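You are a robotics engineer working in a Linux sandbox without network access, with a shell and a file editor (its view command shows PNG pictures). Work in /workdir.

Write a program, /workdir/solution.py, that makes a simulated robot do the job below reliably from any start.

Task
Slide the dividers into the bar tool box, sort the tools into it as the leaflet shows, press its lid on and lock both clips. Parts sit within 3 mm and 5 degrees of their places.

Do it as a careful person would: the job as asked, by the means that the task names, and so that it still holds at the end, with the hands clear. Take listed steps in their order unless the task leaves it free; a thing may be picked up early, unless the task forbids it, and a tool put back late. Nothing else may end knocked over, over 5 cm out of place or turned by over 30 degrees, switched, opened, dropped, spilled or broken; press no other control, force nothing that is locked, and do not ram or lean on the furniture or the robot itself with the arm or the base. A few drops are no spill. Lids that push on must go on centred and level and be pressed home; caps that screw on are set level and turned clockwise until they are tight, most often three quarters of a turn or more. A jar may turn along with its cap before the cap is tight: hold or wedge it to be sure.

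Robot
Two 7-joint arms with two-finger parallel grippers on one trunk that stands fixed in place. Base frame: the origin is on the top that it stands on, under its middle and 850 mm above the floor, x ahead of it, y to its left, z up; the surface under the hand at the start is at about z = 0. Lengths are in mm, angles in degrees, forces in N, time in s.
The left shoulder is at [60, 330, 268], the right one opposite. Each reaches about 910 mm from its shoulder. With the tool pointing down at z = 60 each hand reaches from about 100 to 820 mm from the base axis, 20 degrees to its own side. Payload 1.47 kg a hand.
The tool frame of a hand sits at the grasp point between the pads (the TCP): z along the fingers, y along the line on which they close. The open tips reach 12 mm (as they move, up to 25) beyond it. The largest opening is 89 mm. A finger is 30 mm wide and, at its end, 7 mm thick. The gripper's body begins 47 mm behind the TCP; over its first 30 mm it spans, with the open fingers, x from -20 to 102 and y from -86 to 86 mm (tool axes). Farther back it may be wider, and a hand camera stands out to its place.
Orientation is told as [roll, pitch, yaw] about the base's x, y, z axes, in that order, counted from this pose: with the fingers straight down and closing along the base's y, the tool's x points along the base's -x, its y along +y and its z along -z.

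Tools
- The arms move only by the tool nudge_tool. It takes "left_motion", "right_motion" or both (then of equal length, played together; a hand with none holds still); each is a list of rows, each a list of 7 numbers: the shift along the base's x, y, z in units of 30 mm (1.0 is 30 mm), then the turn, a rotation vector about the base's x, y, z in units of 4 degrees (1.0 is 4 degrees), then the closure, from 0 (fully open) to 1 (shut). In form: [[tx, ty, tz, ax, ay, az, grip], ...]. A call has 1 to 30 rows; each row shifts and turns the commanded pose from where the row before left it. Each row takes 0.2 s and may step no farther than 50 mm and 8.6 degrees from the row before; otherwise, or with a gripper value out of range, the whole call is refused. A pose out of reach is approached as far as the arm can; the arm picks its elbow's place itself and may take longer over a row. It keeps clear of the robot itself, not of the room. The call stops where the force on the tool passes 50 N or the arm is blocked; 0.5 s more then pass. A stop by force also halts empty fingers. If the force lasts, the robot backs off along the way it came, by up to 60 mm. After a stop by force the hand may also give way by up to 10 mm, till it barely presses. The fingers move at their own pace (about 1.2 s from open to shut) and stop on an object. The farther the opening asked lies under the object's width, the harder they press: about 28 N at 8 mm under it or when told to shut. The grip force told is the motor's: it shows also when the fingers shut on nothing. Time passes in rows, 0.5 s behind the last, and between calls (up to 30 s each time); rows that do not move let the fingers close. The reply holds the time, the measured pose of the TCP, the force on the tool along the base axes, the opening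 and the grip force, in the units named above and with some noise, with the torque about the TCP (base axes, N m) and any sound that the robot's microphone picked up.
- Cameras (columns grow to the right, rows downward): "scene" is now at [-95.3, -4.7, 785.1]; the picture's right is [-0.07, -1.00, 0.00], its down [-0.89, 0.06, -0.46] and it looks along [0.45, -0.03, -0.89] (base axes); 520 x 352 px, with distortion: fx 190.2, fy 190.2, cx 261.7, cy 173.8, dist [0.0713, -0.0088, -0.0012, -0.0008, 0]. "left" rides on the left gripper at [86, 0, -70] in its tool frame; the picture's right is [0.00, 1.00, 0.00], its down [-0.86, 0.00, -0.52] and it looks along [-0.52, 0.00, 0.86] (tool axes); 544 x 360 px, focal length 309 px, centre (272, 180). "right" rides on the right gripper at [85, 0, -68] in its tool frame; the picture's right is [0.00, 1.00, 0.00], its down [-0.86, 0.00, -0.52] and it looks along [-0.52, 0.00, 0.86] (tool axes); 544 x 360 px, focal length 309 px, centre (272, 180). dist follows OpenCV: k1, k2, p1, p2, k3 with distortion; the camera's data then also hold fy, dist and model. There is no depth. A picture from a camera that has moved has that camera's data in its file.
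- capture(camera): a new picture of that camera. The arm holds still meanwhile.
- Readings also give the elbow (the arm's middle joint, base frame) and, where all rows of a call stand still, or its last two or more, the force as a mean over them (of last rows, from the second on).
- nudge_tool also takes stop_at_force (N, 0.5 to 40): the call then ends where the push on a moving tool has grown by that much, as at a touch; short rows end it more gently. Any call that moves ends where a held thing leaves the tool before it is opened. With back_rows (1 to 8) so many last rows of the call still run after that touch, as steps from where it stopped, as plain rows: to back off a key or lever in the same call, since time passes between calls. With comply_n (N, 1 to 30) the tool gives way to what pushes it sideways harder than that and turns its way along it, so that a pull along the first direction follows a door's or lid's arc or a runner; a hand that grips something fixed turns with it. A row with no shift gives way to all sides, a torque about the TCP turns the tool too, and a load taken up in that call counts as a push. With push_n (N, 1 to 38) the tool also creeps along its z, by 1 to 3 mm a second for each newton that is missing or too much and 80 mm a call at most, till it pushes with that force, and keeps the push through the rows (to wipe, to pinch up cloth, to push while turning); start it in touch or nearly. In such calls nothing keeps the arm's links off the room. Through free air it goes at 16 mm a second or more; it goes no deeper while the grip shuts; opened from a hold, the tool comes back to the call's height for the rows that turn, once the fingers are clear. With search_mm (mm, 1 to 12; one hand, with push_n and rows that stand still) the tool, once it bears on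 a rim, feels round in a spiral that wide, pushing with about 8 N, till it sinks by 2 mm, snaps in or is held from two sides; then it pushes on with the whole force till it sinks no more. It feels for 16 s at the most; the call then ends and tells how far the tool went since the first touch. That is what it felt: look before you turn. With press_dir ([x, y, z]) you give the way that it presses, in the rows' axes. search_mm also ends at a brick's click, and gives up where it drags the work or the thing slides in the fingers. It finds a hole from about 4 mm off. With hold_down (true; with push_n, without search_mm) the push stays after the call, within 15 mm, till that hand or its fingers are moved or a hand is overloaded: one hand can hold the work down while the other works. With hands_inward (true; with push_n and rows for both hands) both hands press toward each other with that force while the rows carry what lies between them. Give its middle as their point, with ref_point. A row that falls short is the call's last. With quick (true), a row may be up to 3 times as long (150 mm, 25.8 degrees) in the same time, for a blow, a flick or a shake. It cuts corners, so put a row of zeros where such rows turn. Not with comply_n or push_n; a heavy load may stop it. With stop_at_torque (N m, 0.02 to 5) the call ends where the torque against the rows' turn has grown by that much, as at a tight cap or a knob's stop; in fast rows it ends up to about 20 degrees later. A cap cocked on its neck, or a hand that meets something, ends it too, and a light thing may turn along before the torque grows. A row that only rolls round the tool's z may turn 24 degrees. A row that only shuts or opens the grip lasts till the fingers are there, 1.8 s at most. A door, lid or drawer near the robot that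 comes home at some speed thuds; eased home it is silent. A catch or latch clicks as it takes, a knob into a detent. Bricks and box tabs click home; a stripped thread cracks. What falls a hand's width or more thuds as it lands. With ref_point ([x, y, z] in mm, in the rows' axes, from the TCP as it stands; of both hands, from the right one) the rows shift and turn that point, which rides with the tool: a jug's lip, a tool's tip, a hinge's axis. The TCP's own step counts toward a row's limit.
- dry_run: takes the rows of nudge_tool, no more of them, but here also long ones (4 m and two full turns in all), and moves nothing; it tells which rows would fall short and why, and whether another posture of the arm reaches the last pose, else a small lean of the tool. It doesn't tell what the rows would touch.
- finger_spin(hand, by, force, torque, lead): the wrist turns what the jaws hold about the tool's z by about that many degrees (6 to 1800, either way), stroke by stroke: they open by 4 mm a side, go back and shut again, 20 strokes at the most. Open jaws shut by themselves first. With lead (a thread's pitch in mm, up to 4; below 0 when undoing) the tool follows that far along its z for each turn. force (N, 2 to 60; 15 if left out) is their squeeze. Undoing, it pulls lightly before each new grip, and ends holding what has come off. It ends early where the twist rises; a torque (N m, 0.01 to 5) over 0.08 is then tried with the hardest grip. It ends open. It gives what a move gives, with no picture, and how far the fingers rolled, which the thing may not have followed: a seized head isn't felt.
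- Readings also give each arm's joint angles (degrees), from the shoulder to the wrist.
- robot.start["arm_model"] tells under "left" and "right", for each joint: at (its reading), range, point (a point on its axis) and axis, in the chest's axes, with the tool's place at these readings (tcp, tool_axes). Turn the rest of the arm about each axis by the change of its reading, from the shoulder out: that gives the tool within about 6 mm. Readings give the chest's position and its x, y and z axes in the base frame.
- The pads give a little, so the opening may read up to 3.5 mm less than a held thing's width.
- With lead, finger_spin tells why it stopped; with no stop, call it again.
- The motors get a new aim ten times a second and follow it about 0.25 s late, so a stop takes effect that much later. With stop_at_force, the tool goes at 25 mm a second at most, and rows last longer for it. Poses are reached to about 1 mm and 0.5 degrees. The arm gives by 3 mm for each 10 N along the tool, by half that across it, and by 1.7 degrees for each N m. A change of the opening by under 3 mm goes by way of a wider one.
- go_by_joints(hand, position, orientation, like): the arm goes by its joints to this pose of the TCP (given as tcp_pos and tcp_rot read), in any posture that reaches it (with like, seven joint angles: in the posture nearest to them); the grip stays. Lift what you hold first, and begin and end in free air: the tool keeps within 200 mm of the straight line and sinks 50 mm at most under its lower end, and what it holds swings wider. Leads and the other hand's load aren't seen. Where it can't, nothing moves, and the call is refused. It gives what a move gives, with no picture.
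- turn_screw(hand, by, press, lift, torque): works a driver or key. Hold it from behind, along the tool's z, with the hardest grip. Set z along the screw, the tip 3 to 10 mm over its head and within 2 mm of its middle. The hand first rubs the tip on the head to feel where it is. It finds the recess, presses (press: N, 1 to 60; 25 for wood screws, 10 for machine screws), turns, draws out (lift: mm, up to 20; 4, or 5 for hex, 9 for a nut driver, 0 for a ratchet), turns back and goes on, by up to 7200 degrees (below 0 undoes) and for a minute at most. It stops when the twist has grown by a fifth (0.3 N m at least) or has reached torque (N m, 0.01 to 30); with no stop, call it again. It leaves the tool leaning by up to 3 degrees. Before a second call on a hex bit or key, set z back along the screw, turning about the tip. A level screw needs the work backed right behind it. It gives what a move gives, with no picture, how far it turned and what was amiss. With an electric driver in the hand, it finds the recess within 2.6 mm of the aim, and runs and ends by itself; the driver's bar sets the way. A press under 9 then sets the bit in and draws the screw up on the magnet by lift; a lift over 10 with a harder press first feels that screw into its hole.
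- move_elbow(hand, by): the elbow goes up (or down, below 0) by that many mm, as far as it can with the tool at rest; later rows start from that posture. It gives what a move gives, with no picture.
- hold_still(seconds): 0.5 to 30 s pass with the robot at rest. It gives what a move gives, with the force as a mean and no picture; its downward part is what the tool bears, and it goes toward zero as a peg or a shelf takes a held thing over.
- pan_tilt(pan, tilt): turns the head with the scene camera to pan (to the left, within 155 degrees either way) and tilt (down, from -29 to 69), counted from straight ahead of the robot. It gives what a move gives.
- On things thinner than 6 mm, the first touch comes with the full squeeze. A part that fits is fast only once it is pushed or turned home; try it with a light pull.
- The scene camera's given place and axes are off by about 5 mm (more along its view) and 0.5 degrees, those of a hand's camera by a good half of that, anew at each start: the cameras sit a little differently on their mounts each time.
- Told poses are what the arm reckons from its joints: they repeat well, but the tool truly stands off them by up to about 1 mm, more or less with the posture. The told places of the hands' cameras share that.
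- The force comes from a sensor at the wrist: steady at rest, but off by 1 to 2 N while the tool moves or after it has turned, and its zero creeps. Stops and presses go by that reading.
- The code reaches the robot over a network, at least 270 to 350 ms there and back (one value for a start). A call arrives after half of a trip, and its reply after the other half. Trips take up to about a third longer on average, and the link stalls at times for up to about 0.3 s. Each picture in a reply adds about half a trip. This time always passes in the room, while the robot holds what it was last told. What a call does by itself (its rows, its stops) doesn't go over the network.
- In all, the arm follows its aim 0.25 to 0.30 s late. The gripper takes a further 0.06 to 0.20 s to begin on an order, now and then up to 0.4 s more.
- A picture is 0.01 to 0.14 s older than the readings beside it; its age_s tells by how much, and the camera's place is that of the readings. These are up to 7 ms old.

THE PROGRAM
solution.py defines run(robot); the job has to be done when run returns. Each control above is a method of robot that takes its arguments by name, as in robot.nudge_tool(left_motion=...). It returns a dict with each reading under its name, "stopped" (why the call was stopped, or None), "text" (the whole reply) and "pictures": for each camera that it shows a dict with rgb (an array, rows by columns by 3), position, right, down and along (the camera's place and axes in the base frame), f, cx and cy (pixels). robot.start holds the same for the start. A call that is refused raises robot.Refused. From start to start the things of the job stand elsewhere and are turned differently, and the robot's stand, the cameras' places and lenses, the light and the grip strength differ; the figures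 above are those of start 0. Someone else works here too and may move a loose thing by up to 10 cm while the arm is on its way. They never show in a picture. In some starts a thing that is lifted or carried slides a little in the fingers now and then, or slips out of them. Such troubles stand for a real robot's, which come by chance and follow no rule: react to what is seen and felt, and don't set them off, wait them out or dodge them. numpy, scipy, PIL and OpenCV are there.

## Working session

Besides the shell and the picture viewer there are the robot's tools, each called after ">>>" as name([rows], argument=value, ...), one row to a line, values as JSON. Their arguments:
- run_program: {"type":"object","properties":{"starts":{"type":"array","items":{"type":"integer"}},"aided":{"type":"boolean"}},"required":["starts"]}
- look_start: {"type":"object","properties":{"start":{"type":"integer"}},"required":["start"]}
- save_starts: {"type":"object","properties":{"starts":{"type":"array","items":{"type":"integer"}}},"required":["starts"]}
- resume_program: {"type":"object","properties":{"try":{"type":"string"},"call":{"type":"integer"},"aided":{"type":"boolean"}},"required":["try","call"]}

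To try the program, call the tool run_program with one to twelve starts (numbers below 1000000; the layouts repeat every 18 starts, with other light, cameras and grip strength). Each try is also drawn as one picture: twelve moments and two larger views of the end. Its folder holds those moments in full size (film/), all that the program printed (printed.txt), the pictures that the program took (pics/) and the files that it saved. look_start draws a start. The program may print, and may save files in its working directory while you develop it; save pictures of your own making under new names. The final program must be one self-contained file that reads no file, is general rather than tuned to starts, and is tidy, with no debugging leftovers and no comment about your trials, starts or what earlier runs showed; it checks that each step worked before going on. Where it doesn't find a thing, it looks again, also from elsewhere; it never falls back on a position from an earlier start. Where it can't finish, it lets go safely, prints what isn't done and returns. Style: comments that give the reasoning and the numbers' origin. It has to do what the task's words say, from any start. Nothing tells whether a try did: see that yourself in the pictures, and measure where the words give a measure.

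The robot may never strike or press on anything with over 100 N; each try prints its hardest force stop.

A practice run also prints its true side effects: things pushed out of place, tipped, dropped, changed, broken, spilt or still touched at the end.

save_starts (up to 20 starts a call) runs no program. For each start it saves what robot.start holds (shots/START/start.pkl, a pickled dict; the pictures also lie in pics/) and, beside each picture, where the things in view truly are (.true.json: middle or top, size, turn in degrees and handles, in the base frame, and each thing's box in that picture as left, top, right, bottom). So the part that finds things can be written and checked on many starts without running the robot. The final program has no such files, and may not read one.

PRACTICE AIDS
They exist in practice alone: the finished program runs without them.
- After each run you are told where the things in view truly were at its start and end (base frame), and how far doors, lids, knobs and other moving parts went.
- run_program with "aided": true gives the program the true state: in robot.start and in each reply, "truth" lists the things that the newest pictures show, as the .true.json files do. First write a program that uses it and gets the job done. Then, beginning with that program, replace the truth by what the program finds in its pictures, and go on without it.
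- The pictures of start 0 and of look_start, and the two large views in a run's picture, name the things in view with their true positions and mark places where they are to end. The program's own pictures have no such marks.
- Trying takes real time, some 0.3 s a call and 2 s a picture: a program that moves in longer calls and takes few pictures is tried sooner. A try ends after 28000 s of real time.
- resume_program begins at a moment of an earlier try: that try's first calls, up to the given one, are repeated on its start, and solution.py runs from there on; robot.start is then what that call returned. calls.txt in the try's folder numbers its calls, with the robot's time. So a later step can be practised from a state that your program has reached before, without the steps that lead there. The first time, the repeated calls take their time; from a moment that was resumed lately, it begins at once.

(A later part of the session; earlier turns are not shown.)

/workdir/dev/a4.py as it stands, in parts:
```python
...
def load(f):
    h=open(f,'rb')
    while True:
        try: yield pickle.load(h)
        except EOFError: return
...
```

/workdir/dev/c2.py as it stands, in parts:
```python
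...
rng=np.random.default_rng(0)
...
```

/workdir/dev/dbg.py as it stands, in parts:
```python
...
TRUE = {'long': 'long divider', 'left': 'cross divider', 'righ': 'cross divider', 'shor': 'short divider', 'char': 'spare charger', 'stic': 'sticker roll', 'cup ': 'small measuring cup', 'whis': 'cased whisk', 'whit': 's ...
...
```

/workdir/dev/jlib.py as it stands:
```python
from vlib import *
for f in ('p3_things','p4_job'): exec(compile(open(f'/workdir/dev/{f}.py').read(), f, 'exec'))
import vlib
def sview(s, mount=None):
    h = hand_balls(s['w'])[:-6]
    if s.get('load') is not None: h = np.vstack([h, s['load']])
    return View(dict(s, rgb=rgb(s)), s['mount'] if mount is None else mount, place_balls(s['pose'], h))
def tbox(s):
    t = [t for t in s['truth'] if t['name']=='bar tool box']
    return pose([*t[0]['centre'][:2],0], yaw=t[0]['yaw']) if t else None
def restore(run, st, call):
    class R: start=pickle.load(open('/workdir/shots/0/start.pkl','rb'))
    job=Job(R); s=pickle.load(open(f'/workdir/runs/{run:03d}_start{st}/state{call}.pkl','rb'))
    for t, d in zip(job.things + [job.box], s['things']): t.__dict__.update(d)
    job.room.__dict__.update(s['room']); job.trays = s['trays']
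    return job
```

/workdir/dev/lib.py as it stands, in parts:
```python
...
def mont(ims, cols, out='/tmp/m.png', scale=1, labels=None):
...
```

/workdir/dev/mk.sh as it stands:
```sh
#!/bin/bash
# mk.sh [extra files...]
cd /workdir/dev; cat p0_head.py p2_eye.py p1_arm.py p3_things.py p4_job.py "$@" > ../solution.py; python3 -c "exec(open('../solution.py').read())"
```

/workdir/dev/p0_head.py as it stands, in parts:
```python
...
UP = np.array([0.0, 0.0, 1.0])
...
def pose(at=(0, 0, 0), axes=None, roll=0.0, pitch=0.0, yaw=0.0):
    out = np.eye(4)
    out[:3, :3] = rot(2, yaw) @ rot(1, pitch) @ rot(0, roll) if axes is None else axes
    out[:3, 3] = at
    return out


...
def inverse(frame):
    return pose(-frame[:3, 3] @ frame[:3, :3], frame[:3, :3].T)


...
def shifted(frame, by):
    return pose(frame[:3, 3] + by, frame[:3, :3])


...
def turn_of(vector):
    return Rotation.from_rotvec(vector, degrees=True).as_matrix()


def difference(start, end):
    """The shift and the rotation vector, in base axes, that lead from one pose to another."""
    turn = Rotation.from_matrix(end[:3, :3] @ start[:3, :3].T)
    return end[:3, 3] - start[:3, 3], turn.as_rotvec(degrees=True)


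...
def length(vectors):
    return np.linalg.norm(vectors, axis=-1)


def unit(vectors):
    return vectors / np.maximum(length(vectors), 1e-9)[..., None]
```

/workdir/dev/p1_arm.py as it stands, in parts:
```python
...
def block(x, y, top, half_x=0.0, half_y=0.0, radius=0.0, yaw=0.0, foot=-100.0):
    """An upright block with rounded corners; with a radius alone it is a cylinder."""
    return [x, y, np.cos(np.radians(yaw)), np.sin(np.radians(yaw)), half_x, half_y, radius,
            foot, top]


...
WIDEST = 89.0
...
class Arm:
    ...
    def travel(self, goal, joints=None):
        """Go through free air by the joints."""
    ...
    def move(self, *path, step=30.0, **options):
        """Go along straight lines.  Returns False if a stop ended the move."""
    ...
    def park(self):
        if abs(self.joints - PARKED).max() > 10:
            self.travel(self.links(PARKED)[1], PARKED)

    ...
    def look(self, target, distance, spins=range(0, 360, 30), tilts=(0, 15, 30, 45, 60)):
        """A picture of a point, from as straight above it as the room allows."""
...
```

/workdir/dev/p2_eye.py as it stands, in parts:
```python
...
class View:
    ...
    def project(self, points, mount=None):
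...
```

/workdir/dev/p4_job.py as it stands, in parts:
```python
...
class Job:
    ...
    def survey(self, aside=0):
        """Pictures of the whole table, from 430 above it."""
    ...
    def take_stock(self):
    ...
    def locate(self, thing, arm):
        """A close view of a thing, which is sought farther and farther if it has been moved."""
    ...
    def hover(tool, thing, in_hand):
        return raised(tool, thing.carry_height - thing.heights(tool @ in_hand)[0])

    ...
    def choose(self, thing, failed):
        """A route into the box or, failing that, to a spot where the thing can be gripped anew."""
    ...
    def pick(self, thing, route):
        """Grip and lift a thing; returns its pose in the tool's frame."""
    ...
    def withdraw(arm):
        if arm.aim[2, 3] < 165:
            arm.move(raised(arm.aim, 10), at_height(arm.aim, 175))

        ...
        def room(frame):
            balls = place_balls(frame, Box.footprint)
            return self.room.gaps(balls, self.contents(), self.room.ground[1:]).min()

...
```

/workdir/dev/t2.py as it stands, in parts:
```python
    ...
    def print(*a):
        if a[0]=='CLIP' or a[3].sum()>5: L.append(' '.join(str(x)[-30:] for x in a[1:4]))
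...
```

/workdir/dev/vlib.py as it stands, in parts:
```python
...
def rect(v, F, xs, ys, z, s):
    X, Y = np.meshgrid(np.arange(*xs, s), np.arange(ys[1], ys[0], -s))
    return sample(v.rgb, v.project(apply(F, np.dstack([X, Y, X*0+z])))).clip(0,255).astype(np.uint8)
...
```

```bash
cd /workdir/dev; cat lib.py vlib.py; cat > h4.py <<'E'

def HOOK():
    def do(job):
        job.take_stock(); rng = np.random.default_rng(int(job.box.pose[0, 3] * 100))
        T = job.things; order = [T[i] for i in (rng.integers(0, 3), 3, 4, 5, 6, 7, 8, 9, 10 + rng.integers(0, 2))]
        for th in order:
            print('STEP', th.name, 'call', SPY.n)
            try:
                route = job.choose(th, []); arm = route.arm; job.locate(th, arm); route = job.choose(th, [])
                if route.arm is not arm: arm = route.arm; job.locate(th, arm)
                arm.other.park(); o = th.pose; in_hand = job.pick(th, route)
                tool = job.hover(job.box.pose @ route.where @ inverse(in_hand), th, in_hand); d, r = difference(arm.aim, tool); f = rng.uniform(.15, .65)
                mid = pose(arm.aim[:3, 3] + f * d, turn_of(f * r) @ arm.aim[:3, :3]); arm.travel(mid)
                p0 = (mid @ in_hand)[:3, 3]; arm.load = None; arm.closure = max(1 - (arm.width + 8) / WIDEST, 0)
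                arm.move(shifted(arm.aim, unit(d) * 100), step=34); job.robot.hold_still(seconds=2)
                SPY.tag = 'after ' + th.name; arm.look(p0 * (1, 1, 0), 430)
                C = [x for x in SPY.now if x['name'] == TRUE[th.name[:4]] and not any(t.pose is not None and length(t.pose[:3, 3] - x['centre']) < 14 for t in T)]
                print('DROP', th.name, p0.round(), [{k: v for k, v in x.items() if k in ('centre', 'yaw', 'tilt')} for x in C])
                if C:
                    x = min(C, key=lambda x: length(p0 - x['centre'])); th.pose = pose(x['centre']); job.room.groups[th.name] = [block(*x['centre'][:2], 2 * x['centre'][2], radius=35)]
                    SPY.tag = 'close ' + th.name; arm.look(np.array(x['centre']) + UP * 15, 170 + .6 * th.half[0])
            except Trouble as e:
                print('FAIL', e); job.withdraw(arm)
        job.survey(); print('END', SPY.now[:1])
        raise RuntimeError('done')
    Job.do = do
E
bash mk.sh dbg.py h4.py
```

```text
import pickle, cv2, numpy as np, glob, json, sys, time
import os
if os.path.exists("/tmp/m.png"): os.remove("/tmp/m.png")
np.set_printoptions(precision=2, suppress=True, linewidth=200)
def load(run, start):
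    p = f'/workdir/runs/{run:03d}_start{start}/shots.pks'
    if os.path.exists(p):
        f = open(p, 'rb'); S = []
        while f.peek(1): S.append(pickle.load(f))
        return S
    S = pickle.load(open(f'/workdir/runs/{run:03d}_start{start}/shots.pkl', 'rb'))
    return S
def rgb(s): return s['rgb'] if 'rgb' in s else cv2.imdecode(s['png'], 1)
def mont(ims, cols, out='/tmp/m.png', scale=1, labels=None):
    ims = [cv2.resize(np.ascontiguousarray(i if i.ndim == 3 else np.dstack([i] * 3)).astype(np.uint8), None, fx=scale, fy=scale, interpolation=cv2.INTER_AREA if scale < 1 else cv2.INTER_CUBIC) for i in ims]
    h = max(i.shape[0] for i in ims); w = max(i.shape[1] for i in ims); rows = -(-len(ims) // cols)
    M = np.zeros((rows * h, cols * w, 3), np.uint8)
    for k, i in enumerate(ims):
        if labels: cv2.putText(i, str(labels[k]), (3, 13), 0, .45, (255, 40, 40), 1, cv2.LINE_AA)
        M[k // cols * h:k // cols * h + i.shape[0], k % cols * w:k % cols * w + i.shape[1]] = i
    cv2.imwrite(out, M[..., ::-1])
from lib import *
for f in ('p0_head','p1_arm','p2_eye'): exec(compile(open(f'/workdir/dev/{f}.py').read(), f, 'exec'))
def mkview(s, mount=None):
    p = dict(s, rgb=rgb(s))
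    if s['hand'] == 'scene': return View(p)
    return View(p, np.eye(4) if mount is None else mount, place_balls(s['pose'], hand_balls(s['w'])[:-6]))
def draw(v, pieces, F, im=None, k=1, col=(255,0,0)):
    if im is None: im = cv2.resize(np.clip(v.rgb,0,255).astype(np.uint8), None, fx=k, fy=k, interpolation=cv2.INTER_CUBIC)
    for p in pieces:
        for z in v.outline(p, F)[1]: cv2.circle(im, (int(((z.real+.5)*k-.5)*16), int(((z.imag+.5)*k-.5)*16)), 10, col, -1, cv2.LINE_AA, 4)
    return im
def crop(im, v, F, k, r):
    c = v.project(F[:3,3]); return cv2.getRectSubPix(im, (2*r, 2*r), (float(c.real*k), float(c.imag*k)))
def tpose(t): return pose(t['centre'], yaw=t.get('yaw', 0))
def rect(v, F, xs, ys, z, s):
    X, Y = np.meshgrid(np.arange(*xs, s), np.arange(ys[1], ys[0], -s))
    return sample(v.rgb, v.project(apply(F, np.dstack([X, Y, X*0+z])))).clip(0,255).astype(np.uint8)
RUNS = {st: 18 if st < 20 else 19 if st < 28 else 20 for st in range(18, 36)}
def truths(st):
    T = []
    for t in pickle.load(open(f'/workdir/runs/{RUNS[st]:03d}_start{st}/truth.pkl', 'rb')):
        if not any(u['name'] == t['name'] and length(np.subtract(u['centre'], t['centre'])) < 9 for u in T): T.append(t)
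    return T
def tget(T, name): return [tpose(t) for t in T if t['name'] == name]
```

>>> run_program(starts=[0,3,4,5,8,15], aided=true)

```text
start 0: the program ran to its end; ended at 475 s after 247 calls; force stops 0; side effects: none; picture: runs/035_start0/film.png
truly, at the start (base frame, mm): bar tool box middle [333.0, -66.0, 43.0], turned -90.0 degrees; long divider middle [345.0, 371.0, 34.0], turned 0.0 degrees; cross divider middle [420.0, 331.0, 34.0], turned 0.0 degrees; cross divider middle [270.0, 331.0, 34.0], turned 0.0 degrees; short divider middle [250.0, 291.0, 34.0], turned 0.0 degrees; sticker roll middle [270.0, 237.0, 26.0], turned -90.0 degrees; spare charger middle [511.0, 55.0, 29.0], turned 47.0 degrees; cased whisk middle [564.0, 282.0, 53.0], turned -8.0 degrees; straw bundle middle [336.0, -253.0, 15.0], turned -5.0 degrees; straw bundle middle [319.0, -290.0, 15.0], turned -5.0 degrees; small measuring cup middle [87.0, 31.0, 24.0], turned -180.0 degrees; small measuring cup middle [301.0, 447.0, 24.0], turned 71.0 degrees; small measuring cup middle [461.0, 136.0, 30.0], turned -79.0 degrees; tool box lid middle [314.0, -410.0, 24.0], turned -5.0 degrees; right lid clip middle [333.0, -204.0, 58.0], turned to 149.5 degrees (shut 0.0, open 150.0); tool box leaflet middle [666.0, -37.0, 133.0], turned -91.0 degrees
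truly, at the end (base frame, mm): bar tool box middle [333.0, -66.0, 43.0], turned -90.0 degrees; long divider middle [345.0, 372.0, 34.0], turned 0.0 degrees; cross divider middle [420.0, 332.0, 34.0], turned 0.0 degrees; cross divider middle [288.0, 158.0, 13.0], turned 7.0 degrees; short divider middle [282.0, 89.0, 2.0], turned 0.0 degrees; sticker roll middle [362.0, 205.0, 28.0], turned -124.0 degrees; spare charger middle [298.0, -41.0, 24.0], turned -43.0 degrees; cased whisk middle [448.0, 190.0, 33.0], turned -129.0 degrees; straw bundle middle [337.0, -80.0, 55.0], turned 21.0 degrees; straw bundle middle [319.0, -290.0, 15.0], turned -5.0 degrees; small measuring cup middle [129.0, -13.0, 24.0], turned -177.0 degrees; small measuring cup middle [247.0, 468.0, 24.0], turned 59.0 degrees; small measuring cup middle [354.0, 0.0, 28.0], turned -86.0 degrees; tool box lid middle [314.0, -410.0, 24.0], turned -5.0 degrees; left lid clip middle [333.0, 72.0, 58.0], turned to 150.0 degrees (shut 0.0, open 150.0); left tool tray middle [345.0, 256.0, 10.0], turned -90.0 degrees
truly, parts that move: right lid clip turns from 0 (shut) to 150 (open) degrees: 149.5 at the start, 149.5 to 149.5 on the way, 149.5 at the end; left lid clip turns from 0 (shut) to 150 (open) degrees: 149.5 at the start, 149.5 to 150 on the way, 150 at the end; left bench drawer slides from 0 (shut) to 340 (open) mm: 0 at the start, 0 to 0 on the way, 0 at the end; middle bench drawer slides from 0 (shut) to 340 (open) mm: 0 at the start, 0 to 0 on the way, 0 at the end
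CRASH Traceback (most recent call last):
  File "solution.py", line 2066, in run
    _run(spy)
    ~~~~^^^^^
  File "solution.py", line 1957, in run
    job.do()
    ~~~~~~^^
  File "solution.py", line 2099, in do
    raise RuntimeError('done')
RuntimeError: done

start 3: the program ran to its end; ended at 529 s after 293 calls; force stops 0; side effects: none; picture: runs/035_start3/film.png
truly, at the start (base frame, mm): bar tool box middle [309.0, -175.0, 43.0], turned -176.0 degrees; long divider middle [345.0, 271.0, 34.0], turned 0.0 degrees; cross divider middle [420.0, 231.0, 34.0], turned 0.0 degrees; cross divider middle [270.0, 231.0, 34.0], turned 0.0 degrees; short divider middle [250.0, 191.0, 34.0], turned 0.0 degrees; sticker roll middle [270.0, 137.0, 26.0], turned -90.0 degrees; spare charger middle [233.0, 364.0, 29.0], turned -30.0 degrees; cased whisk middle [437.0, 137.0, 59.0], turned 158.0 degrees; straw bundle middle [342.0, -348.0, 15.0], turned -11.0 degrees; straw bundle middle [321.0, -383.0, 15.0], turned -11.0 degrees; small measuring cup middle [223.0, 47.0, 30.0], turned -72.0 degrees; small measuring cup middle [371.0, -4.0, 24.0], turned -60.0 degrees; small measuring cup middle [466.0, 35.0, 30.0], turned 135.0 degrees; tool box lid middle [305.0, -502.0, 24.0], turned -11.0 degrees; left lid clip middle [448.0, -164.0, 58.0], turned to 149.6 degrees (shut 0.0, open 150.0); right lid clip middle [171.0, -185.0, 58.0], turned to 149.6 degrees (shut 0.0, open 150.0)
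truly, at the end (base frame, mm): bar tool box middle [310.0, -175.0, 43.0], turned -176.0 degrees; long divider middle [345.0, 271.0, 34.0], turned 0.0 degrees; cross divider middle [420.0, 231.0, 34.0], turned 0.0 degrees; cross divider middle [393.0, -44.0, 7.0], turned 179.0 degrees; short divider middle [316.0, -21.0, 4.0], turned -2.0 degrees; sticker roll middle [328.0, 25.0, 28.0], turned -117.0 degrees; spare charger middle [243.0, 196.0, 26.0], turned -111.0 degrees; cased whisk middle [438.0, 130.0, 33.0], turned 137.0 degrees; straw bundle middle [348.0, -341.0, 15.0], turned -11.0 degrees; straw bundle middle [357.0, -415.0, 26.0], turned 10.0 degrees; small measuring cup middle [207.0, -55.0, 22.0], turned -81.0 degrees; small measuring cup middle [416.0, 0.0, 25.0], turned 42.0 degrees; small measuring cup middle [466.0, 35.0, 30.0], turned 135.0 degrees; tool box lid middle [305.0, -502.0, 24.0], turned -11.0 degrees; left tool tray middle [345.0, 155.0, 10.0], turned -90.0 degrees; right tool tray middle [311.0, -467.0, 5.0], turned -101.0 degrees
truly, parts that move: left lid clip turns from 0 (shut) to 150 (open) degrees: 149.6 at the start, 149.6 to 149.6 on the way, 149.6 at the end; right lid clip turns from 0 (shut) to 150 (open) degrees: 149.6 at the start, 149.6 to 149.6 on the way, 149.6 at the end; left bench drawer slides from 0 (shut) to 340 (open) mm: 0 at the start, 0 to 0 on the way, 0 at the end
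CRASH Traceback (most recent call last):
  File "solution.py", line 2066, in run
    _run(spy)
    ~~~~^^^^^
  File "solution.py", line 1957, in run
    job.do()
    ~~~~~~^^
  File "solution.py", line 2099, in do
    raise RuntimeError('done')
RuntimeError: done

start 4: the program ran to its end; ended at 499 s after 247 calls; force stops 0; side effects: none; picture: runs/035_start4/film.png
truly, at the start (base frame, mm): bar tool box middle [317.0, -15.0, 43.0], turned 91.0 degrees; long divider middle [345.0, 421.0, 34.0], turned 0.0 degrees; cross divider middle [420.0, 381.0, 34.0], turned 0.0 degrees; cross divider middle [270.0, 381.0, 34.0], turned 0.0 degrees; short divider middle [250.0, 341.0, 34.0], turned 0.0 degrees; sticker roll middle [368.0, 536.0, 20.0], turned -54.0 degrees; spare charger middle [451.0, 216.0, 35.0], turned -39.0 degrees; cased whisk middle [262.0, 536.0, 53.0], turned -115.0 degrees; straw bundle middle [310.0, -202.0, 15.0], turned 0.0 degrees; straw bundle middle [296.0, -239.0, 15.0], turned 0.0 degrees; small measuring cup middle [233.0, 256.0, 30.0], turned 5.0 degrees; small measuring cup middle [70.0, 82.0, 24.0], turned -75.0 degrees; small measuring cup middle [485.0, 74.0, 24.0], turned 111.0 degrees; tool box lid middle [302.0, -359.0, 24.0], turned 0.0 degrees; left lid clip middle [318.0, -154.0, 58.0], turned to 149.6 degrees (shut 0.0, open 150.0); water pitcher lid middle [616.0, 538.0, 288.0], turned -111.0 degrees
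truly, at the end (base frame, mm): bar tool box middle [318.0, -15.0, 43.0], turned 90.0 degrees; long divider middle [312.0, 286.0, 13.0], turned -4.0 degrees; cross divider middle [270.0, 380.0, 34.0], turned 0.0 degrees; short divider middle [356.0, -4.0, 6.0], turned 92.0 degrees; sticker roll middle [372.0, 232.0, 34.0], turned 90.0 degrees; spare charger middle [320.0, 73.0, 24.0], turned 44.0 degrees; cased whisk middle [280.0, 592.0, 27.0], turned -69.0 degrees; straw bundle middle [310.0, -202.0, 15.0], turned 0.0 degrees; straw bundle middle [-22.0, 25.0, 9.0], turned 26.0 degrees; small measuring cup middle [228.0, 135.0, 22.0], turned -64.0 degrees; small measuring cup middle [58.0, 103.0, 24.0], turned 163.0 degrees; small measuring cup middle [480.0, 55.0, 22.0], turned 121.0 degrees; tool box lid middle [302.0, -359.0, 24.0], turned 0.0 degrees; right lid clip middle [317.0, 123.0, 58.0], turned to 150.0 degrees (shut 0.0, open 150.0); left tool tray middle [345.0, 304.0, 10.0], turned -90.0 degrees; left lid clip middle [319.0, -154.0, 58.0], turned to 149.6 degrees (shut 0.0, open 150.0)
truly, parts that move: left lid clip turns from 0 (shut) to 150 (open) degrees: 149.6 at the start, 149.6 to 149.6 on the way, 149.6 at the end; right lid clip turns from 0 (shut) to 150 (open) degrees: 149.6 at the start, 149.6 to 150 on the way, 150 at the end; middle bench drawer slides from 0 (shut) to 340 (open) mm: 0 at the start, 0 to 0 on the way, 0 at the end; left bench drawer slides from 0 (shut) to 340 (open) mm: 0 at the start, 0 to 0 on the way, 0 at the end
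CRASH Traceback (most recent call last):
  File "solution.py", line 2066, in run
    _run(spy)
    ~~~~^^^^^
  File "solution.py", line 1957, in run
    job.do()
    ~~~~~~^^
  File "solution.py", line 2099, in do
    raise RuntimeError('done')
RuntimeError: done

start 5: the program ran to its end; ended at 485 s after 251 calls; force stops 0; side effects: none; picture: runs/035_start5/film.png
truly, at the start (base frame, mm): bar tool box middle [358.0, -161.0, 43.0], turned -95.0 degrees; long divider middle [345.0, 271.0, 34.0], turned 0.0 degrees; cross divider middle [420.0, 231.0, 34.0], turned 0.0 degrees; cross divider middle [270.0, 231.0, 34.0], turned 0.0 degrees; short divider middle [250.0, 191.0, 34.0], turned 0.0 degrees; sticker roll middle [79.0, -128.0, 20.0], turned -57.0 degrees; spare charger middle [502.0, -154.0, 29.0], turned 119.0 degrees; cased whisk middle [568.0, 166.0, 53.0], turned -149.0 degrees; straw bundle middle [339.0, -355.0, 15.0], turned 3.0 degrees; straw bundle middle [327.0, -394.0, 15.0], turned 3.0 degrees; small measuring cup middle [109.0, 60.0, 24.0], turned -146.0 degrees; small measuring cup middle [316.0, 360.0, 24.0], turned -93.0 degrees; small measuring cup middle [462.0, 36.0, 30.0], turned -40.0 degrees; tool box lid middle [340.0, -514.0, 24.0], turned 3.0 degrees; left lid clip middle [370.0, -23.0, 58.0], turned to 149.6 degrees (shut 0.0, open 150.0); right lid clip middle [346.0, -299.0, 58.0], turned to 149.6 degrees (shut 0.0, open 150.0)
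truly, at the end (base frame, mm): bar tool box middle [359.0, -161.0, 43.0], turned -96.0 degrees; long divider middle [345.0, 270.0, 34.0], turned 0.0 degrees; cross divider middle [388.0, 108.0, 13.0], turned 0.0 degrees; cross divider middle [270.0, 230.0, 34.0], turned 0.0 degrees; short divider middle [314.0, 33.0, 10.0], turned 37.0 degrees; sticker roll middle [237.0, -114.0, 20.0], turned -134.0 degrees; spare charger middle [369.0, -83.0, 16.0], turned -89.0 degrees; cased whisk middle [537.0, -47.0, 27.0], turned 10.0 degrees; straw bundle middle [339.0, -366.0, 15.0], turned 4.0 degrees; straw bundle middle [430.0, -398.0, 17.0], turned -4.0 degrees; small measuring cup middle [162.0, -36.0, 22.0], turned -145.0 degrees; small measuring cup middle [283.0, 152.0, 28.0], turned -121.0 degrees; small measuring cup middle [438.0, 39.0, 32.0], turned 43.0 degrees; tool box lid middle [340.0, -514.0, 24.0], turned 3.0 degrees; left tool tray middle [345.0, 154.0, 10.0], turned -90.0 degrees; left lid clip middle [373.0, -24.0, 58.0], turned to 150.0 degrees (shut 0.0, open 150.0)
truly, parts that move: left lid clip turns from 0 (shut) to 150 (open) degrees: 149.6 at the start, 149.6 to 150 on the way, 150 at the end; right lid clip turns from 0 (shut) to 150 (open) degrees: 149.6 at the start, 149.6 to 150 on the way, 150 at the end
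CRASH Traceback (most recent call last):
  File "solution.py", line 2066, in run
    _run(spy)
    ~~~~^^^^^
  File "solution.py", line 1957, in run
    job.do()
    ~~~~~~^^
  File "solution.py", line 2099, in do
    raise RuntimeError('done')
RuntimeError: done

start 8: the program ran to its end; ended at 531 s after 300 calls; force stops 0; side effects: none; picture: runs/035_start8/film.png
truly, at the start (base frame, mm): bar tool box middle [246.0, -59.0, 43.0], turned 146.0 degrees; long divider middle [345.0, 371.0, 34.0], turned 0.0 degrees; cross divider middle [420.0, 331.0, 34.0], turned 0.0 degrees; cross divider middle [270.0, 331.0, 34.0], turned 0.0 degrees; short divider middle [250.0, 291.0, 34.0], turned 0.0 degrees; sticker roll middle [238.0, 479.0, 20.0], turned -94.0 degrees; spare charger middle [312.0, 147.0, 35.0], turned 11.0 degrees; cased whisk middle [542.0, 285.0, 53.0], turned -155.0 degrees; straw bundle middle [353.0, -253.0, 15.0], turned 0.0 degrees; straw bundle middle [339.0, -291.0, 15.0], turned 0.0 degrees; small measuring cup middle [224.0, 157.0, 30.0], turned 18.0 degrees; small measuring cup middle [458.0, 148.0, 30.0], turned 15.0 degrees; small measuring cup middle [230.0, 243.0, 30.0], turned 111.0 degrees; tool box lid middle [345.0, -411.0, 24.0], turned 0.0 degrees; left lid clip middle [361.0, -137.0, 58.0], turned to 149.6 degrees (shut 0.0, open 150.0); water pitcher lid middle [616.0, 488.0, 288.0], turned -111.0 degrees
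truly, at the end (base frame, mm): bar tool box middle [246.0, -60.0, 43.0], turned 146.0 degrees; long divider middle [336.0, 204.0, 34.0], turned -14.0 degrees; cross divider middle [271.0, 331.0, 34.0], turned 0.0 degrees; short divider middle [303.0, 76.0, 7.0], turned -40.0 degrees; sticker roll middle [295.0, 363.0, 35.0], turned -21.0 degrees; spare charger middle [307.0, 39.0, 24.0], turned -130.0 degrees; cased whisk middle [592.0, 273.0, 27.0], turned -34.0 degrees; straw bundle middle [354.0, -189.0, 15.0], turned 61.0 degrees; straw bundle middle [340.0, -296.0, 15.0], turned 3.0 degrees; small measuring cup middle [264.0, 142.0, 28.0], turned 29.0 degrees; small measuring cup middle [458.0, 40.0, 22.0], turned -152.0 degrees; small measuring cup middle [230.0, 243.0, 33.0], turned 108.0 degrees; tool box lid middle [345.0, -411.0, 24.0], turned 0.0 degrees; right lid clip middle [131.0, 18.0, 58.0], turned to 149.6 degrees (shut 0.0, open 150.0); left tool tray middle [345.0, 255.0, 10.0], turned -90.0 degrees
truly, parts that move: left lid clip turns from 0 (shut) to 150 (open) degrees: 149.6 at the start, 149.6 to 149.6 on the way, 149.6 at the end; right lid clip turns from 0 (shut) to 150 (open) degrees: 149.6 at the start, 149.6 to 149.6 on the way, 149.6 at the end; left bench drawer slides from 0 (shut) to 340 (open) mm: 0 at the start, 0 to 0 on the way, 0 at the end
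CRASH Traceback (most recent call last):
  File "solution.py", line 2066, in run
    _run(spy)
    ~~~~^^^^^
  File "solution.py", line 1957, in run
    job.do()
    ~~~~~~^^
  File "solution.py", line 2099, in do
    raise RuntimeError('done')
RuntimeError: done

start 15: the program ran to its end; ended at 596 s after 353 calls; force stops 0; side effects: none; picture: runs/035_start15/film.png
truly, at the start (base frame, mm): bar tool box middle [333.0, -34.0, 43.0], turned -86.0 degrees; long divider middle [332.0, 407.0, 34.0], turned 0.0 degrees; cross divider middle [407.0, 367.0, 34.0], turned 0.0 degrees; cross divider middle [257.0, 368.0, 34.0], turned 0.0 degrees; short divider middle [237.0, 328.0, 34.0], turned 0.0 degrees; sticker roll middle [240.0, 280.0, 26.0], turned 100.0 degrees; spare charger middle [171.0, -142.0, 29.0], turned 122.0 degrees; cased whisk middle [415.0, 277.0, 59.0], turned -97.0 degrees; straw bundle middle [344.0, -256.0, 15.0], turned -3.0 degrees; straw bundle middle [329.0, -293.0, 15.0], turned -3.0 degrees; small measuring cup middle [127.0, 46.0, 24.0], turned -94.0 degrees; small measuring cup middle [266.0, 184.0, 30.0], turned -37.0 degrees; small measuring cup middle [450.0, 198.0, 30.0], turned -170.0 degrees; tool box lid middle [329.0, -413.0, 24.0], turned -3.0 degrees; left lid clip middle [325.0, 105.0, 58.0], turned to 149.5 degrees (shut 0.0, open 150.0); right lid clip middle [342.0, -172.0, 58.0], turned to 149.5 degrees (shut 0.0, open 150.0)
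truly, at the end (base frame, mm): bar tool box middle [333.0, -34.0, 43.0], turned -86.0 degrees; long divider middle [319.0, 201.0, 30.0], turned -43.0 degrees; cross divider middle [257.0, 368.0, 34.0], turned 0.0 degrees; short divider middle [188.0, 201.0, 10.0], turned -3.0 degrees; sticker roll middle [240.0, 280.0, 26.0], turned 100.0 degrees; spare charger middle [296.0, -36.0, 16.0], turned -84.0 degrees; cased whisk middle [507.0, 176.0, 27.0], turned -179.0 degrees; straw bundle middle [297.0, -215.0, 9.0], turned 3.0 degrees; straw bundle middle [329.0, -293.0, 15.0], turned -3.0 degrees; small measuring cup middle [208.0, 0.0, 24.0], turned -84.0 degrees; small measuring cup middle [372.0, 50.0, 26.0], turned -166.0 degrees; tool box lid middle [329.0, -413.0, 24.0], turned -3.0 degrees; left lid clip middle [325.0, 105.0, 58.0], turned to 150.0 degrees (shut 0.0, open 150.0); left tool tray middle [332.0, 291.0, 10.0], turned -90.0 degrees; right tool tray middle [331.0, -377.0, 5.0], turned -93.0 degrees
truly, parts that move: left lid clip turns from 0 (shut) to 150 (open) degrees: 149.5 at the start, 149.5 to 150 on the way, 150 at the end; right lid clip turns from 0 (shut) to 150 (open) degrees: 149.5 at the start, 149.5 to 150 on the way, 150 at the end; middle bench drawer slides from 0 (shut) to 340 (open) mm: 0 at the start, 0 to 0 on the way, 0 at the end
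CRASH Traceback (most recent call last):
  File "solution.py", line 2066, in run
    _run(spy)
    ~~~~^^^^^
  File "solution.py", line 1957, in run
    job.do()
    ~~~~~~^^
  File "solution.py", line 2099, in do
    raise RuntimeError('done')
RuntimeError: done
```

```bash
cd /workdir/dev; grep -h "^DROP\|^FAIL" ../runs/035*/log.txt | sed -E "s/'centre': //; s/\.0//g; s/'//g; s/DROP //" | sort | cut -c1-110; grep -h "^END" ../runs/035_start0/log.txt | cut -c1-400; cat > /tmp/f3.py <<'E'
import sys; sys.path.insert(0,'/workdir/dev')
from jlib import *
I=[];L=[]
for st in (0,3,4,5,8,15):
    for s in load(35,st):
        if s['tag'].startswith('close'): I.append((s['tag'][6:],st,rgb(s)[40:320,112:432]))
I.sort(key=lambda x:x[:2]); mont([i[2] for i in I],8,scale=.55,labels=[f'{i[0][:9]} {i[1]}' for i in I])
E
python3 /tmp/f3.py
```

```text
FAIL it was not where it had been seen
FAIL it was not where it had been seen
FAIL the cup 1 is nowhere to be seen
FAIL the cup 2 is nowhere to be seen
FAIL the cup 2 is nowhere to be seen
FAIL the right camera cannot be brought over [-22.  25.  24.]
FAIL the sticker roll is nowhere to be seen
black straws [ 322. -222.  165.] [{[354, -189, 15], yaw: 61, tilt: 58}]
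black straws [ 339. -196.  167.] [{[337, -80, 55], yaw: 21, tilt: 95}]
black straws [ 345. -202.  166.] [{[297, -215, 9], yaw: 3, tilt: 180}]
charger [ 436. -119.  149.] [{[369, -83, 16], yaw: -89, tilt: 90}]
charger [232. -76. 149.] [{[296, -36, 16], yaw: -84, tilt: 90}]
charger [260. 274. 149.] [{[243, 196, 26], yaw: 69, tilt: 90}]
charger [340. 121. 149.] [{[307, 39, 24], yaw: -130, tilt: 87}]
charger [373.  44. 149.] [{[320, 73, 24], yaw: 96, tilt: 90}]
charger [431.  37. 149.] [{[298, -41, 24], yaw: 154, tilt: 90}]
cup 1 [194. -25. 144.] [{[162, -36, 22], yaw: -145, tilt: 74}]
cup 1 [240.  82. 144.] [{[264, 142, 28], yaw: 29, tilt: 74}]
cup 1 [243. 172. 144.] [{[228, 135, 22], yaw: -64, tilt: 74}]
cup 1 [274. 457. 144.] [{[247, 468, 24], yaw: 59, tilt: 0}]
cup 2 [289.  81. 144.] [{[372, 50, 26], yaw: -166, tilt: 74}, {centre: [400, 230, 28], yaw: -76, tilt: 74}]
cup 2 [372.  19. 144.] [{[354, 1, 28], yaw: -86, tilt: 0}]
cup 2 [421. -29. 144.] [{[444, 33, 32], yaw: 39, tilt: 176}]
cup 2 [430.  40. 144.] [{[480, 55, 22], yaw: 121, tilt: 74}]
cup 3 [117.  67. 144.] [{[58, 102, 24], yaw: 163, tilt: 180}]
cup 3 [209.  11. 144.] [{[208, 0, 24], yaw: -84, tilt: 0}, {centre: [400, 230, 28], yaw: -76, tilt: 74}]
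cup 3 [270. -59. 144.] [{[207, -55, 22], yaw: -81, tilt: 74}, {centre: [416, 0, 25], yaw: 42, tilt: 67}]
cup 3 [320. 175. 144.] [{[283, 152, 28], yaw: -121, tilt: 74}]
cup 3 [416. 106. 144.] [{[458, 40, 22], yaw: -152, tilt: 74}]
left cross divider [389.  99. 148.] [{[388, 109, 13], yaw: -1, tilt: 90}]
long divider [314. 248. 148.] [{[337, 204, 34], yaw: -14, tilt: 90}]
long divider [326. 310. 148.] [{[312, 285, 13], yaw: -8, tilt: 90}]
long divider [346. 267. 148.] [{[319, 201, 30], yaw: -43, tilt: 96}]
right cross divider [268.  16. 148.] [{[394, -43, 7], yaw: -180, tilt: 90}]
right cross divider [285. 165. 148.] [{[288, 133, 34], yaw: 0, tilt: 0}]
short divider [266. 203. 147.] [{[188, 201, 10], yaw: -3, tilt: 90}]
short divider [283. 136. 148.] [{[306, 81, 7], yaw: -42, tilt: 95}]
short divider [284. 130. 148.] [{[282, 89, 2], yaw: 0, tilt: 90}]
short divider [293.  61. 148.] [{[314, 33, 10], yaw: 37, tilt: 88}]
short divider [298. 107. 148.] [{[355, -4, 6], yaw: 92, tilt: 90}]
short divider [306.  64. 148.] [{[314, -6, 9], yaw: 2, tilt: 95}]
sticker roll [175. -94. 140.] [{[237, -114, 20], yaw: -134, tilt: 0}]
sticker roll [261. 358. 140.] [{[295, 363, 35], yaw: -21, tilt: 90}]
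sticker roll [302.  86. 140.] [{[328, 27, 28], yaw: -117, tilt: 5}]
sticker roll [311. 225. 140.] [{[362, 205, 28], yaw: -124, tilt: 4}]
sticker roll [373. 139. 140.] [{[372, 232, 34], yaw: 90, tilt: 90}]
whisk [209. 551. 173.] [{[280, 592, 27], yaw: -69, tilt: 90}]
whisk [366.  53. 164.] [{[438, 130, 33], yaw: 137, tilt: 90}]
whisk [383. 142. 161.] [{[507, 176, 27], yaw: -179, tilt: 90}]
whisk [461. 113. 157.] [{[448, 190, 33], yaw: -129, tilt: 90}]
whisk [481. 242. 168.] [{[592, 273, 27], yaw: -34, tilt: 90}]
whisk [484.  28. 159.] [{[537, -47, 27], yaw: 10, tilt: 90}]
white straws [ 247. -129.  186.] [{[-22, 25, 9], yaw: 26, tilt: 60}]
white straws [ 316. -352.  170.] [{[357, -415, 26], yaw: 10, tilt: 0}]
white straws [ 369. -303.  182.] [{[430, -398, 17], yaw: -4, tilt: 120}]
END [{'name': 'bar tool box', 'centre': [333.0, -66.0, 43.0], 'size': [266.0, 195.0, 86.0], 'yaw': -90.0, 'tilt': 0, 'foot_top_z': [0.0, 86.0]}]
```

View /tmp/m.png

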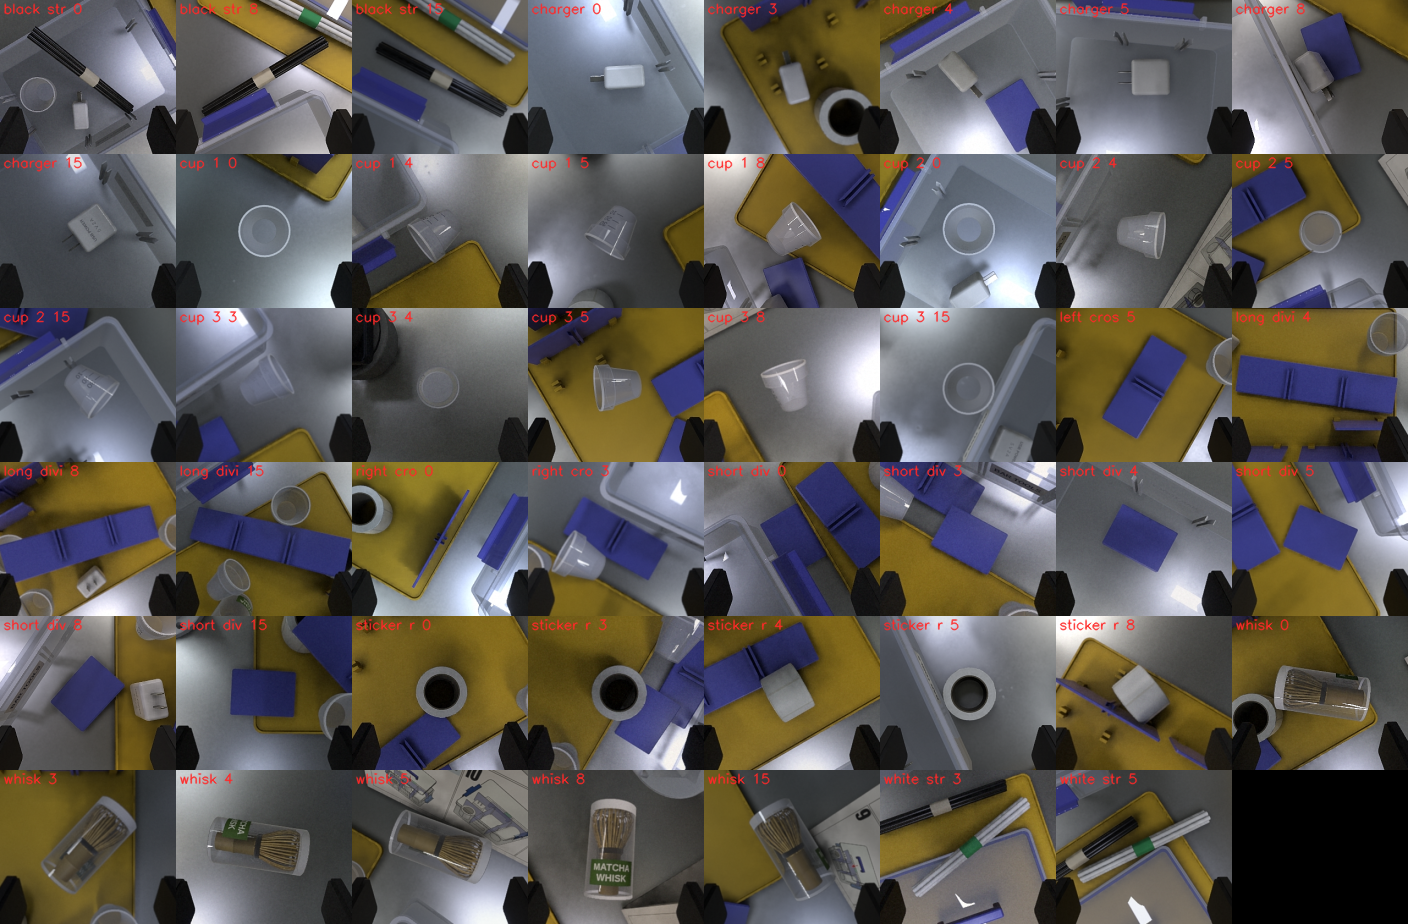

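```bash
cd /workdir/dev; cat > /tmp/f3.py <<'E'
import sys; sys.path.insert(0,'/workdir/dev')
from jlib import *
I=[]
for st,n,tn in ((4,'long divider','long divider'),(5,'left cross divider','cross divider'),(8,'long divider','long divider'),(8,'cup 3','small measuring cup'),(5,'cup 3','small measuring cup'),(5,'charger','spare charger'),(0,'charger','spare charger'),(4,'whisk','cased whisk')):
    s=[s for s in load(35,st) if s['tag']=='close '+n][0]; v=sview(s)
    t=min((t for t in s['truth'] if t['name']==tn),key=lambda t:abs(v.project(np.array(t['centre']))-v.centre)); print(t)
    F=pose(t['centre'],yaw=t['yaw']); im=rect(v,F,(-40,40) if n!='long divider' else (0,80),(-40,40),0,.25).copy(); im=cv2.normalize(im,None,0,255,cv2.NORM_MINMAX)
    for k in range(0,320,40): im[k,::8]=255,0,0; im[::8,k]=255,0,0
    I.append(im)
mont(I,4)
E
python3 /tmp/f3.py
```

```text
{'name': 'long divider', 'centre': [312.0, 285.0, 13.0], 'size': [238.0, 13.0, 55.0], 'yaw': -8.0, 'tilt': 90, 'foot_top_z': [6.0, 19.0]}
{'name': 'cross divider', 'centre': [388.0, 109.0, 13.0], 'size': [128.0, 13.0, 55.0], 'yaw': -1.0, 'tilt': 90, 'foot_top_z': [6.0, 19.0]}
{'name': 'long divider', 'centre': [337.0, 204.0, 34.0], 'size': [238.0, 13.0, 55.0], 'yaw': -14.0, 'tilt': 90, 'foot_top_z': [1.0, 66.0]}
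{'name': 'small measuring cup', 'centre': [458.0, 40.0, 22.0], 'size': [53.0, 52.0, 48.0], 'yaw': -152.0, 'tilt': 74, 'foot_top_z': [-15.0, 59.0]}
{'name': 'small measuring cup', 'centre': [283.0, 152.0, 28.0], 'size': [53.0, 52.0, 48.0], 'yaw': -121.0, 'tilt': 74, 'foot_top_z': [-12.0, 68.0]}
{'name': 'spare charger', 'centre': [369.0, -83.0, 16.0], 'size': [40.0, 24.0, 58.0], 'yaw': -89.0, 'tilt': 90, 'foot_top_z': [4.0, 28.0]}
{'name': 'spare charger', 'centre': [298.0, -41.0, 24.0], 'size': [40.0, 24.0, 58.0], 'yaw': 154.0, 'tilt': 90, 'foot_top_z': [4.0, 44.0]}
{'name': 'cased whisk', 'centre': [280.0, 592.0, 27.0], 'size': [54.0, 54.0, 105.0], 'yaw': -69.0, 'tilt': 90, 'foot_top_z': [-9.0, 64.0]}
```

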